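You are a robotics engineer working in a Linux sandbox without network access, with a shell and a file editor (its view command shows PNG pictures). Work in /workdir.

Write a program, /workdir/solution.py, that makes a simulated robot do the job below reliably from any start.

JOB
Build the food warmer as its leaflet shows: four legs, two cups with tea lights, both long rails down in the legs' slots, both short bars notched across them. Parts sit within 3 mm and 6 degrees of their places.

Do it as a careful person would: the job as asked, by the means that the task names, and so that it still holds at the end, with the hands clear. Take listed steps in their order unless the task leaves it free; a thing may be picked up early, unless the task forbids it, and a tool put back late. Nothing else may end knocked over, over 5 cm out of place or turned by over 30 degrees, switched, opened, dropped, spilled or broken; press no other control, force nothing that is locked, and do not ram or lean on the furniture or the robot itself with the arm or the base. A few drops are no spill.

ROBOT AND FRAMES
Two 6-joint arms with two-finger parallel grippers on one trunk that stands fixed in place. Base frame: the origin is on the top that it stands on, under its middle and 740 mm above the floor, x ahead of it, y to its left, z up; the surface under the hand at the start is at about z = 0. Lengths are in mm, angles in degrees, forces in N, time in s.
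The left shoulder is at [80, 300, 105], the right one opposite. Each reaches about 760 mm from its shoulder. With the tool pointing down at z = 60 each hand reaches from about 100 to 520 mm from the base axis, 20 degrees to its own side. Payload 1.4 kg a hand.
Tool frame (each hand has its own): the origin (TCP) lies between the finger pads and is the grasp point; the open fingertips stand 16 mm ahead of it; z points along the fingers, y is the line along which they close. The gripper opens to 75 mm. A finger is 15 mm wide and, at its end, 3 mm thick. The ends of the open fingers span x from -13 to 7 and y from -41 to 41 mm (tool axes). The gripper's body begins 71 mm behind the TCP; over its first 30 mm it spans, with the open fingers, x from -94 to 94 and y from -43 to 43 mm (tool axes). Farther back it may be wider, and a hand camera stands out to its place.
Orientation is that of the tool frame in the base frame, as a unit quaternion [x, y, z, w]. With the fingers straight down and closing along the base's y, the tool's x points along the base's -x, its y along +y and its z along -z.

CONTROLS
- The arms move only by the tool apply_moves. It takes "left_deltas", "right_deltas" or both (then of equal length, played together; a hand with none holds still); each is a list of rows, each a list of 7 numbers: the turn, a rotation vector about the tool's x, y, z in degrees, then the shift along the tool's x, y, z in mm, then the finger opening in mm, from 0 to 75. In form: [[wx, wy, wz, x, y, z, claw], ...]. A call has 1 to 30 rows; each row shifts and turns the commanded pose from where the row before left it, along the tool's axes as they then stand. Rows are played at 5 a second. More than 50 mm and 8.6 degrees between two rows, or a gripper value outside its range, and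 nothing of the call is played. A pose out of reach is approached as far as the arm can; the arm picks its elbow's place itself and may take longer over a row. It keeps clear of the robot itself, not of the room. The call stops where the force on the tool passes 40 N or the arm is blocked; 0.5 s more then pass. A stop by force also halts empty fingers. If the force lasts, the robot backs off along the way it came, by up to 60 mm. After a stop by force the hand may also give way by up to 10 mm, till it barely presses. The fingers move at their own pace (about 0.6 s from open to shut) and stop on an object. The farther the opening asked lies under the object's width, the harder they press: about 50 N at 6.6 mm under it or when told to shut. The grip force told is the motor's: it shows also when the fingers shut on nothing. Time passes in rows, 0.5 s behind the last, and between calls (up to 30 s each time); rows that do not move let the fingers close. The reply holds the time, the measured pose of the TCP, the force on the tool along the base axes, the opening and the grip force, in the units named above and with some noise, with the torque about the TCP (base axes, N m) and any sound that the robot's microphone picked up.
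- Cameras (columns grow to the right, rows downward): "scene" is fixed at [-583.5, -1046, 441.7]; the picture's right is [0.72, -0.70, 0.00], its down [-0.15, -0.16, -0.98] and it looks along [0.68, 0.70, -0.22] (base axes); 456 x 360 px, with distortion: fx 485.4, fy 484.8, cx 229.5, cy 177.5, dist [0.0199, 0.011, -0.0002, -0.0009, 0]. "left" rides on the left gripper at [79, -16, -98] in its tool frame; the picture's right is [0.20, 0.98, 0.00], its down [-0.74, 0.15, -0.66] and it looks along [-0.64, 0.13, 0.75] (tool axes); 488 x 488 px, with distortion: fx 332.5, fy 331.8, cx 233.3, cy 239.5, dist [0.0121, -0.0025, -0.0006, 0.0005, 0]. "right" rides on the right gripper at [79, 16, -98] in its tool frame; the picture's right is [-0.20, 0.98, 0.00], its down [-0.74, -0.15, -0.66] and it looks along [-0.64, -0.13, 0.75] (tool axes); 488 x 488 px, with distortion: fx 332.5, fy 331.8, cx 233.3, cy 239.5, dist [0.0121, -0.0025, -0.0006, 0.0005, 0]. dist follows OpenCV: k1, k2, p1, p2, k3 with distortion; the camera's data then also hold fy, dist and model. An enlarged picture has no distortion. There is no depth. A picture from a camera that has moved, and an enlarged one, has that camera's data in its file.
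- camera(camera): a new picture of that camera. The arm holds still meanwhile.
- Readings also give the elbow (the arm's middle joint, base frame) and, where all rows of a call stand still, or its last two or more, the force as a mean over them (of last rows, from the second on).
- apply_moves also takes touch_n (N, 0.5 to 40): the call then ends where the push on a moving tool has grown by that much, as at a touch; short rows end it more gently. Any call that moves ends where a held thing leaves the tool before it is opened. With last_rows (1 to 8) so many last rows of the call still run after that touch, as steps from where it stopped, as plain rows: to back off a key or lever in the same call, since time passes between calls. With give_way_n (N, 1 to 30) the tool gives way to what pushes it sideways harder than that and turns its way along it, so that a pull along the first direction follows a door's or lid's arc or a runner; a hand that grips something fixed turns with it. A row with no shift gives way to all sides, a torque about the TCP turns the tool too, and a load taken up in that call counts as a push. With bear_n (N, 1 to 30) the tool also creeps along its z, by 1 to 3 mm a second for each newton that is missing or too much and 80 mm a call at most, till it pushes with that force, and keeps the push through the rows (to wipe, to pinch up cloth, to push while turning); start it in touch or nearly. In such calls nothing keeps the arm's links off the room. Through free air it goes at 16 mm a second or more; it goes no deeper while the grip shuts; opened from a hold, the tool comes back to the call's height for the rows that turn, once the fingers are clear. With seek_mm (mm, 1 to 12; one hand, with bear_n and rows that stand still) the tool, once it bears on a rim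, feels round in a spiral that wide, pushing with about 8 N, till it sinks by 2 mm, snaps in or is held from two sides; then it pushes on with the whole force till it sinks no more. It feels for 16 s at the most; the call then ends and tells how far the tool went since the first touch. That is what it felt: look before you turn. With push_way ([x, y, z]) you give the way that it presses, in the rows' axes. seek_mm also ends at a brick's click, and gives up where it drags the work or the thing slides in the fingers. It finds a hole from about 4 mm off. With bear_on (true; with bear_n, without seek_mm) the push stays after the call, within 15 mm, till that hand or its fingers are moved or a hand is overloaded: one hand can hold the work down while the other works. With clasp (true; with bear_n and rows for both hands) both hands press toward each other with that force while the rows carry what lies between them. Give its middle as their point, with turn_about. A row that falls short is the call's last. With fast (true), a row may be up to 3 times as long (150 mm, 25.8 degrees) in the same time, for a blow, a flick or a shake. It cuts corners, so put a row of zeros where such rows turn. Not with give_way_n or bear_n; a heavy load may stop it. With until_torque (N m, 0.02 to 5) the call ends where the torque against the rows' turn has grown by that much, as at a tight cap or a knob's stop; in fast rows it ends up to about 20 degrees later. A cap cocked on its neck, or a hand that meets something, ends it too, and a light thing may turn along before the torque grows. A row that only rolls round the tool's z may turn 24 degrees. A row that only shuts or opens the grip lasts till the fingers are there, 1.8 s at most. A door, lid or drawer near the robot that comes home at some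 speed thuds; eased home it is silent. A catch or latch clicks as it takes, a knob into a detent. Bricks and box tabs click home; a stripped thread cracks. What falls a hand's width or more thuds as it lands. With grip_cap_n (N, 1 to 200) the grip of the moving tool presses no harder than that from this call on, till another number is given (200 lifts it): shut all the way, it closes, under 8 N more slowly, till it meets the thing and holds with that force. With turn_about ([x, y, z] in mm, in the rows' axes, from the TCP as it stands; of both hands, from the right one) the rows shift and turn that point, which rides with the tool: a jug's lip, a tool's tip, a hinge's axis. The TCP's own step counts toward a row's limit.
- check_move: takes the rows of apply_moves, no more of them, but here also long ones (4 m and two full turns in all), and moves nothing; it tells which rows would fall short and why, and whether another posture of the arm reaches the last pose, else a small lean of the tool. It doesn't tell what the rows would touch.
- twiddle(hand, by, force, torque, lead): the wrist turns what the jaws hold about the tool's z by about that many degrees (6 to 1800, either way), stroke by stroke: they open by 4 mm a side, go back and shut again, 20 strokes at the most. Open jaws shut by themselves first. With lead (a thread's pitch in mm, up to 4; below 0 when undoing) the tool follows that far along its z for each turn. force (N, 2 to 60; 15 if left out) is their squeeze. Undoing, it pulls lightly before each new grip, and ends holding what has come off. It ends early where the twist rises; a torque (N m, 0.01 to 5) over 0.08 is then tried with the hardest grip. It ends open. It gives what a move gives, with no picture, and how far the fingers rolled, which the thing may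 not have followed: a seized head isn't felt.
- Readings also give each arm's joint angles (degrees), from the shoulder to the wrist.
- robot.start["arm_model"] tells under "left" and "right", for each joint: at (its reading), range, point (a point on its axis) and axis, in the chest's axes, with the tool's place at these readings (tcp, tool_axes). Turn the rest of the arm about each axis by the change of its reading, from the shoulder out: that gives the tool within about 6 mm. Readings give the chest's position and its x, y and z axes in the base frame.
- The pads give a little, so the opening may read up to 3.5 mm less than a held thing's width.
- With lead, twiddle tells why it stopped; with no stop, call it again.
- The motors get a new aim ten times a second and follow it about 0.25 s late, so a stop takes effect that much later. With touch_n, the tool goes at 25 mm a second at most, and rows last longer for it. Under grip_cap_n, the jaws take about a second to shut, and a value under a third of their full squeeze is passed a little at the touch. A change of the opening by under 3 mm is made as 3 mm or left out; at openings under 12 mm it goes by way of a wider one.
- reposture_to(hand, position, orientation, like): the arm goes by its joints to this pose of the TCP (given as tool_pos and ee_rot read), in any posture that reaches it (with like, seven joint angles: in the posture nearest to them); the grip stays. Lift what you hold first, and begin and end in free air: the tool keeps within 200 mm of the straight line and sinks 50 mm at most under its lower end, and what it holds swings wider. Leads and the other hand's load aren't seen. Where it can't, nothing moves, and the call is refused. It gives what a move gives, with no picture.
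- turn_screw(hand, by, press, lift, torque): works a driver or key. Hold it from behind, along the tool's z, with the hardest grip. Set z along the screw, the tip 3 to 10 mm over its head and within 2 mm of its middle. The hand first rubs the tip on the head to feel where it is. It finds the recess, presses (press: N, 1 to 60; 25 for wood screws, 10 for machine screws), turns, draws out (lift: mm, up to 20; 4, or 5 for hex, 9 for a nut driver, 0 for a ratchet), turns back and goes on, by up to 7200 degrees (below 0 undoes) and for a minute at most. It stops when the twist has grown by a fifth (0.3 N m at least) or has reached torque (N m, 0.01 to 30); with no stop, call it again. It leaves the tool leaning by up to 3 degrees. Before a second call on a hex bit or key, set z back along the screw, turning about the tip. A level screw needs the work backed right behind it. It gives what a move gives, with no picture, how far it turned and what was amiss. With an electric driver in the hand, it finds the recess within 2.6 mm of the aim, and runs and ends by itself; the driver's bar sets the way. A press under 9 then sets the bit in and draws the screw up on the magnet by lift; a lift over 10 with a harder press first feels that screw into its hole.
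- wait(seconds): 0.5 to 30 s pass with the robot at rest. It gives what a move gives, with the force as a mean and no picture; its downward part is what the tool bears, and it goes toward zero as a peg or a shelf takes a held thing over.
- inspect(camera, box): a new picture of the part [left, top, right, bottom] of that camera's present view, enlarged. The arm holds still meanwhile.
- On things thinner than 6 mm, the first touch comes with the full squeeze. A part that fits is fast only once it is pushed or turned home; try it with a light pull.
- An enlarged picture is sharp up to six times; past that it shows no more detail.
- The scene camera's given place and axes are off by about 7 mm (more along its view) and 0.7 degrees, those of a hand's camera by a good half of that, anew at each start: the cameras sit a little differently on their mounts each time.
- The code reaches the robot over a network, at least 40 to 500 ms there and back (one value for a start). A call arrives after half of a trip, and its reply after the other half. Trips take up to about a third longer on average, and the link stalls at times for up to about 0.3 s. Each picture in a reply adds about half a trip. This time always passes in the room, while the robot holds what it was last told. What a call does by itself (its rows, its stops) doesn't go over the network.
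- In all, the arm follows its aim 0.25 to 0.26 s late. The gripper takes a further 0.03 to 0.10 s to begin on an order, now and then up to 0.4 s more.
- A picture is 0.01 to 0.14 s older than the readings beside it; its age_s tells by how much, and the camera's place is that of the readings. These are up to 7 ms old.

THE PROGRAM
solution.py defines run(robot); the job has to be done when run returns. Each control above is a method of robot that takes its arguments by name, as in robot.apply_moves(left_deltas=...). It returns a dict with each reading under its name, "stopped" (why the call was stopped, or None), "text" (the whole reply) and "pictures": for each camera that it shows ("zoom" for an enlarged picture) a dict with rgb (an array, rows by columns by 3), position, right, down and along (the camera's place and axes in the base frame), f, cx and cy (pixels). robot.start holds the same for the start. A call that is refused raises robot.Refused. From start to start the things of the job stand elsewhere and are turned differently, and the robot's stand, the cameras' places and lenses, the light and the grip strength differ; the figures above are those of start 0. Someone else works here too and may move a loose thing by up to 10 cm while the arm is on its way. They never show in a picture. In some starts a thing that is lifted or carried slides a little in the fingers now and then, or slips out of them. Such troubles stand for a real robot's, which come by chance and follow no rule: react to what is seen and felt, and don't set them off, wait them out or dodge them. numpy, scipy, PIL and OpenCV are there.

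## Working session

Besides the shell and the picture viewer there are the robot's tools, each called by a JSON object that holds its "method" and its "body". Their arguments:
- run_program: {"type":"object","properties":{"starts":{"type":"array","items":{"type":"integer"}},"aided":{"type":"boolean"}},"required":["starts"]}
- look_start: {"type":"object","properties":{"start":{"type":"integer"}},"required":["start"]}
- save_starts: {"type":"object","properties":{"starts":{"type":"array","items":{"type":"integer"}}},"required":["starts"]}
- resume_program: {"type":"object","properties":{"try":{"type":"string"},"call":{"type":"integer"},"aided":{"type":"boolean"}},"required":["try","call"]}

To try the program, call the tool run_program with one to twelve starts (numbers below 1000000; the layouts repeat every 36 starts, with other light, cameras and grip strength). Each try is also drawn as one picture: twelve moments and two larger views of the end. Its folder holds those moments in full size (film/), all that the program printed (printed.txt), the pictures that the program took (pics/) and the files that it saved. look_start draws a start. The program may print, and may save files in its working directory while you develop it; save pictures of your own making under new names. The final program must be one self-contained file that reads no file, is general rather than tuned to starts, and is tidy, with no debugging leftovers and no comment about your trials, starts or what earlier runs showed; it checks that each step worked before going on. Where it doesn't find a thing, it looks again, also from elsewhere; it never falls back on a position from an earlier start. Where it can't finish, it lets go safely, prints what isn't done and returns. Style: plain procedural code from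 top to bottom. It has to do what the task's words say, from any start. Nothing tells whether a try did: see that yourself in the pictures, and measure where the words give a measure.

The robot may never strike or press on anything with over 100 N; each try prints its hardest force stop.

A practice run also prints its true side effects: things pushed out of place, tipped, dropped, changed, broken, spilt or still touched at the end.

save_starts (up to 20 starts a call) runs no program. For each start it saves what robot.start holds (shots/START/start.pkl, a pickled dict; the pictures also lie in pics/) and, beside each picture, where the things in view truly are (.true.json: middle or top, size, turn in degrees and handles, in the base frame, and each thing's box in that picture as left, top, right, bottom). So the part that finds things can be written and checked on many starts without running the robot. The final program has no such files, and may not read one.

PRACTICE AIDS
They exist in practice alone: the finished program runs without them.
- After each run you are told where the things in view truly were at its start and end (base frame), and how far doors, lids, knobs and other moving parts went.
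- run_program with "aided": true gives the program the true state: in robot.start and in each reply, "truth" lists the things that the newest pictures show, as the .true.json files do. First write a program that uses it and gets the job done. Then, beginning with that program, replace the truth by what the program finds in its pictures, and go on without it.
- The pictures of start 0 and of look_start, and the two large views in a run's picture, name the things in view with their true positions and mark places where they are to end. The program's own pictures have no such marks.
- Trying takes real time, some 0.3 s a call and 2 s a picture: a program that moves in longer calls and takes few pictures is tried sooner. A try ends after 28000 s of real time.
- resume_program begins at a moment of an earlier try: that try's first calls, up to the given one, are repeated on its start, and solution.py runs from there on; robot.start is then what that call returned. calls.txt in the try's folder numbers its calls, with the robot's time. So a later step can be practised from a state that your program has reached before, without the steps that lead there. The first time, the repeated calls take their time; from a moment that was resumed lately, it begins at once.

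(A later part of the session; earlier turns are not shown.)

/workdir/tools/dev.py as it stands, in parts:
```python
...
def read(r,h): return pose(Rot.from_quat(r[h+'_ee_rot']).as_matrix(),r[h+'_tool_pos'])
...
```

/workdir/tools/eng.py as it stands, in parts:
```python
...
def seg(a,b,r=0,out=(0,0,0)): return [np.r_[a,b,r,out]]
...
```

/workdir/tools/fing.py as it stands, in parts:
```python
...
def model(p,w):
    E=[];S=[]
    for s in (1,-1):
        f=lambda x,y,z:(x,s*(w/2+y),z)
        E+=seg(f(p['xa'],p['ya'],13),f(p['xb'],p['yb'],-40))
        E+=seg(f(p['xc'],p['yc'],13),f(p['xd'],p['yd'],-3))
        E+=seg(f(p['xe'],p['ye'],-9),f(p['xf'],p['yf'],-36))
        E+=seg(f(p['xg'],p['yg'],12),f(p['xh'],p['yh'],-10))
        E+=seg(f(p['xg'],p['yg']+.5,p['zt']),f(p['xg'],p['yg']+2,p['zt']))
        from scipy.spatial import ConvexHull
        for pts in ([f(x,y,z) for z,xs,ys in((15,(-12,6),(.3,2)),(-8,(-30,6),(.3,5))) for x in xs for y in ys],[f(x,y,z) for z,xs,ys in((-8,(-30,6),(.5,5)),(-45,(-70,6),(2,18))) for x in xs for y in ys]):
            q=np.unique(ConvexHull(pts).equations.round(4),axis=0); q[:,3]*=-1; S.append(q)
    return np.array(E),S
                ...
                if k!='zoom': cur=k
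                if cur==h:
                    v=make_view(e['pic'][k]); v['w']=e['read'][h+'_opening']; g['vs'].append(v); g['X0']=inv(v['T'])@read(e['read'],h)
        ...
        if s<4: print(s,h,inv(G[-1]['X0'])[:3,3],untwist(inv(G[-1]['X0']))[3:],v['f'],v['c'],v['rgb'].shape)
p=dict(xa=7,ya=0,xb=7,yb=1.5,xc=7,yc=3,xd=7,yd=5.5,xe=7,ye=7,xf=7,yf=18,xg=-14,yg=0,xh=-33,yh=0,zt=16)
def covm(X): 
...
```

View /workdir/pics/m.png

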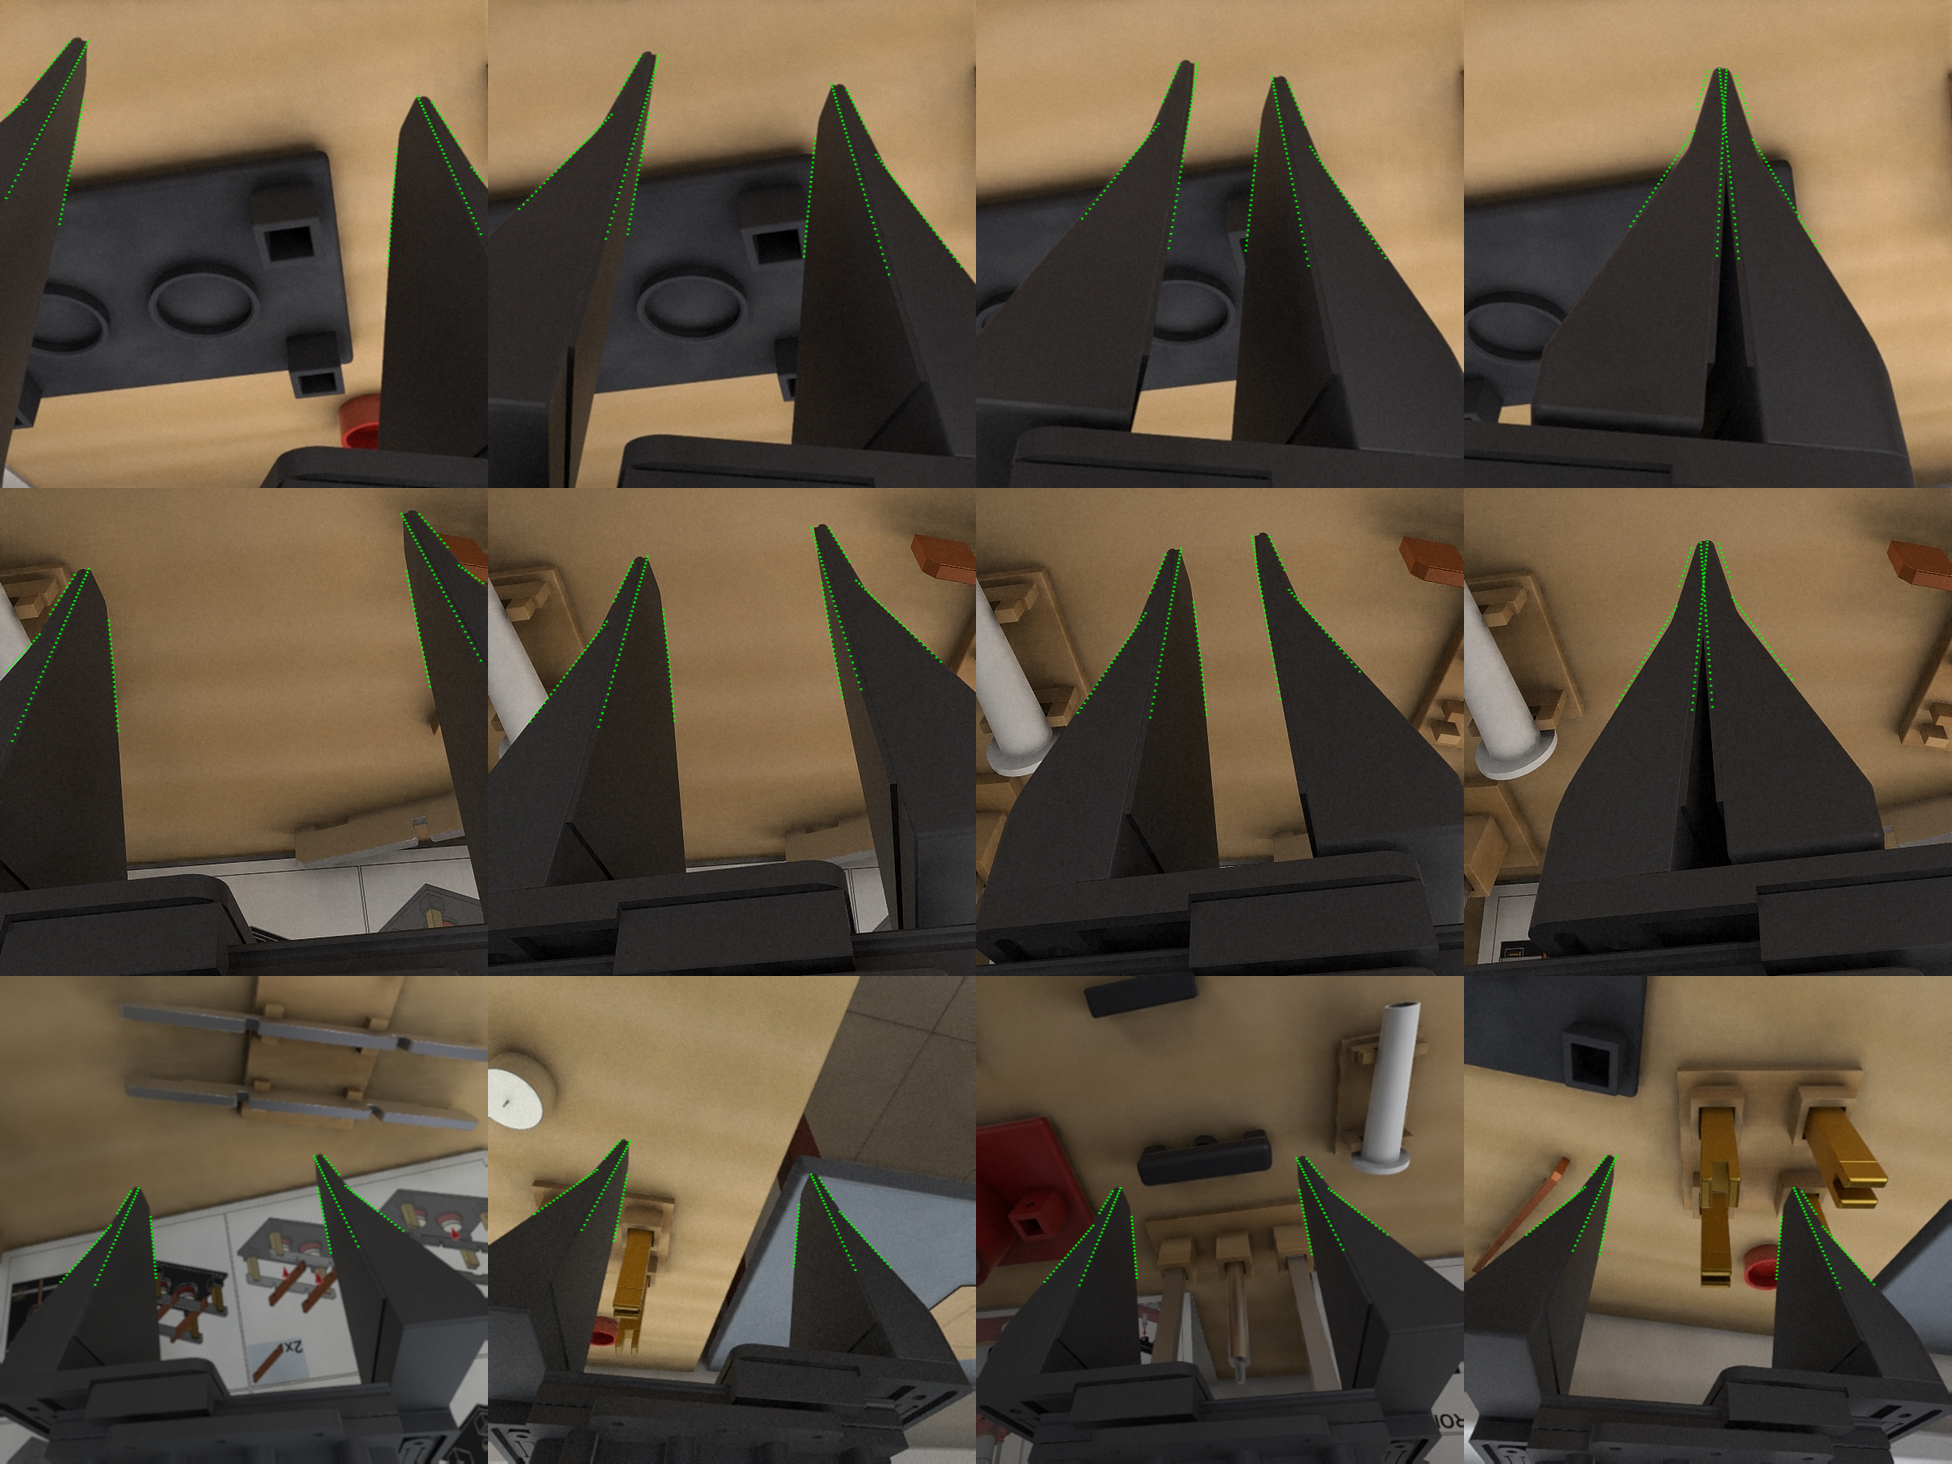

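```bash
cd /workdir; python - <<'E'
s=open('tools/fing.py').read()
a=s.index("        E+=seg(f(p['xa']"); b=s.index("        from scipy.spatial")
s=s[:a]+"""        E+=seg(f(p['xa'],p['ya'],13),f(p['xb'],p['yb'],-48))
        E+=seg(f(p['xc'],p['yc'],12),f(p['xd'],p['yd'],-7))
        E+=seg(f(p['xe'],p['ye'],-13),f(p['xf'],p['yf'],-46))
        E+=seg(f(p['xg'],p['yg'],12),f(p['xh'],p['yh'],-24))
        E+=seg(f(p['xt'],.6,16),f(p['xt'],1.9,16))*3
"""+s[b:]
s=s.replace("xa=7,ya=0,xb=7,yb=1.5,xc=7,yc=3,xd=7,yd=5.5,xe=7,ye=7,xf=7,yf=18,xg=-14,yg=0,xh=-33,yh=0,zt=16","xa=8,ya=-.7,xb=9,yb=2,xc=7.5,yc=3,xd=7.7,yd=6.3,xe=8,ye=7,xf=9,yf=18.8,xg=-7,yg=0,xh=-38,yh=0.5,xt=7")
s=s.replace("if cur==h:","if cur==h and e['read'][h+'_opening']>5:")
s=s.replace("((15,(-12,6),(.3,2)),(-8,(-30,6),(.3,5)))","((14,(-4,6),(0,2)),(-10,(-24,6),(.5,5.5)))").replace("((-8,(-30,6),(.5,5)),(-45,(-70,6),(2,18)))","((-10,(-24,6),(.5,5.5)),(-45,(-55,6),(2,17)))")
open('tools/fing.py','w').write(s)
E
time python -u tools/fing.py | tail -12
```

```text
1.5 0.48746696546950247 0.7615696477361059
1.5 0.47200379137873644 0.7625488912893982
1 0.45011040929249674 0.7226713086386107
1 0.43752432844457273 0.7240330457087455
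0.7 0.4110313470469085 0.6793948048340012
0.7 0.3966346552881732 0.6835657546197464
{'xa': 8.4, 'ya': -0.93, 'xb': 8.76, 'yb': 2.63, 'xc': 7.32, 'yc': 3.33, 'xd': 7.41, 'yd': 6.61, 'xe': 7.64, 'ye': 7.55, 'xf': 7.9, 'yf': 21.01, 'xg': -6.69, 'yg': -0.33, 'xh': -39.12, 'yh': 1.4, 'xt': 6.25}
left [ 0.4  -0.5   0.68 -0.05  0.1  -0.12] [2.27 2.5  4.1  0.24 0.39 0.27]
right [-1.37  0.47 -0.09  0.1   0.39 -0.14] [2.28 2.75 5.22 0.24 0.52 0.33]
[0.67 0.71 0.68 0.67 0.62 0.65 0.67 0.71 0.67 0.7  0.62 0.71 0.7  0.75 0.66 0.74 0.66 0.73 0.65 0.71 0.69 0.73 0.68 0.73 0.64 0.7  0.7  0.63 0.65 0.68 0.67
 0.72 0.63 0.7  0.64 0.72 0.66 0.75 0.65 0.68 0.69 0.67 0.68 0.64 0.65 0.75 0.69 0.71 0.7  0.74 0.62 0.71 0.62 0.73 0.62 0.73 0.7  0.7  0.7  0.66 0.65 0.7
 0.65 0.7  0.65 0.7  0.69 0.73 0.65 0.75 0.65 0.74 0.69 0.67 0.65 0.64 0.63 0.74 0.68 0.71 0.68 0.71 0.7 ]
real	0m22.743s
user	0m22.068s
sys	0m1.109s
```

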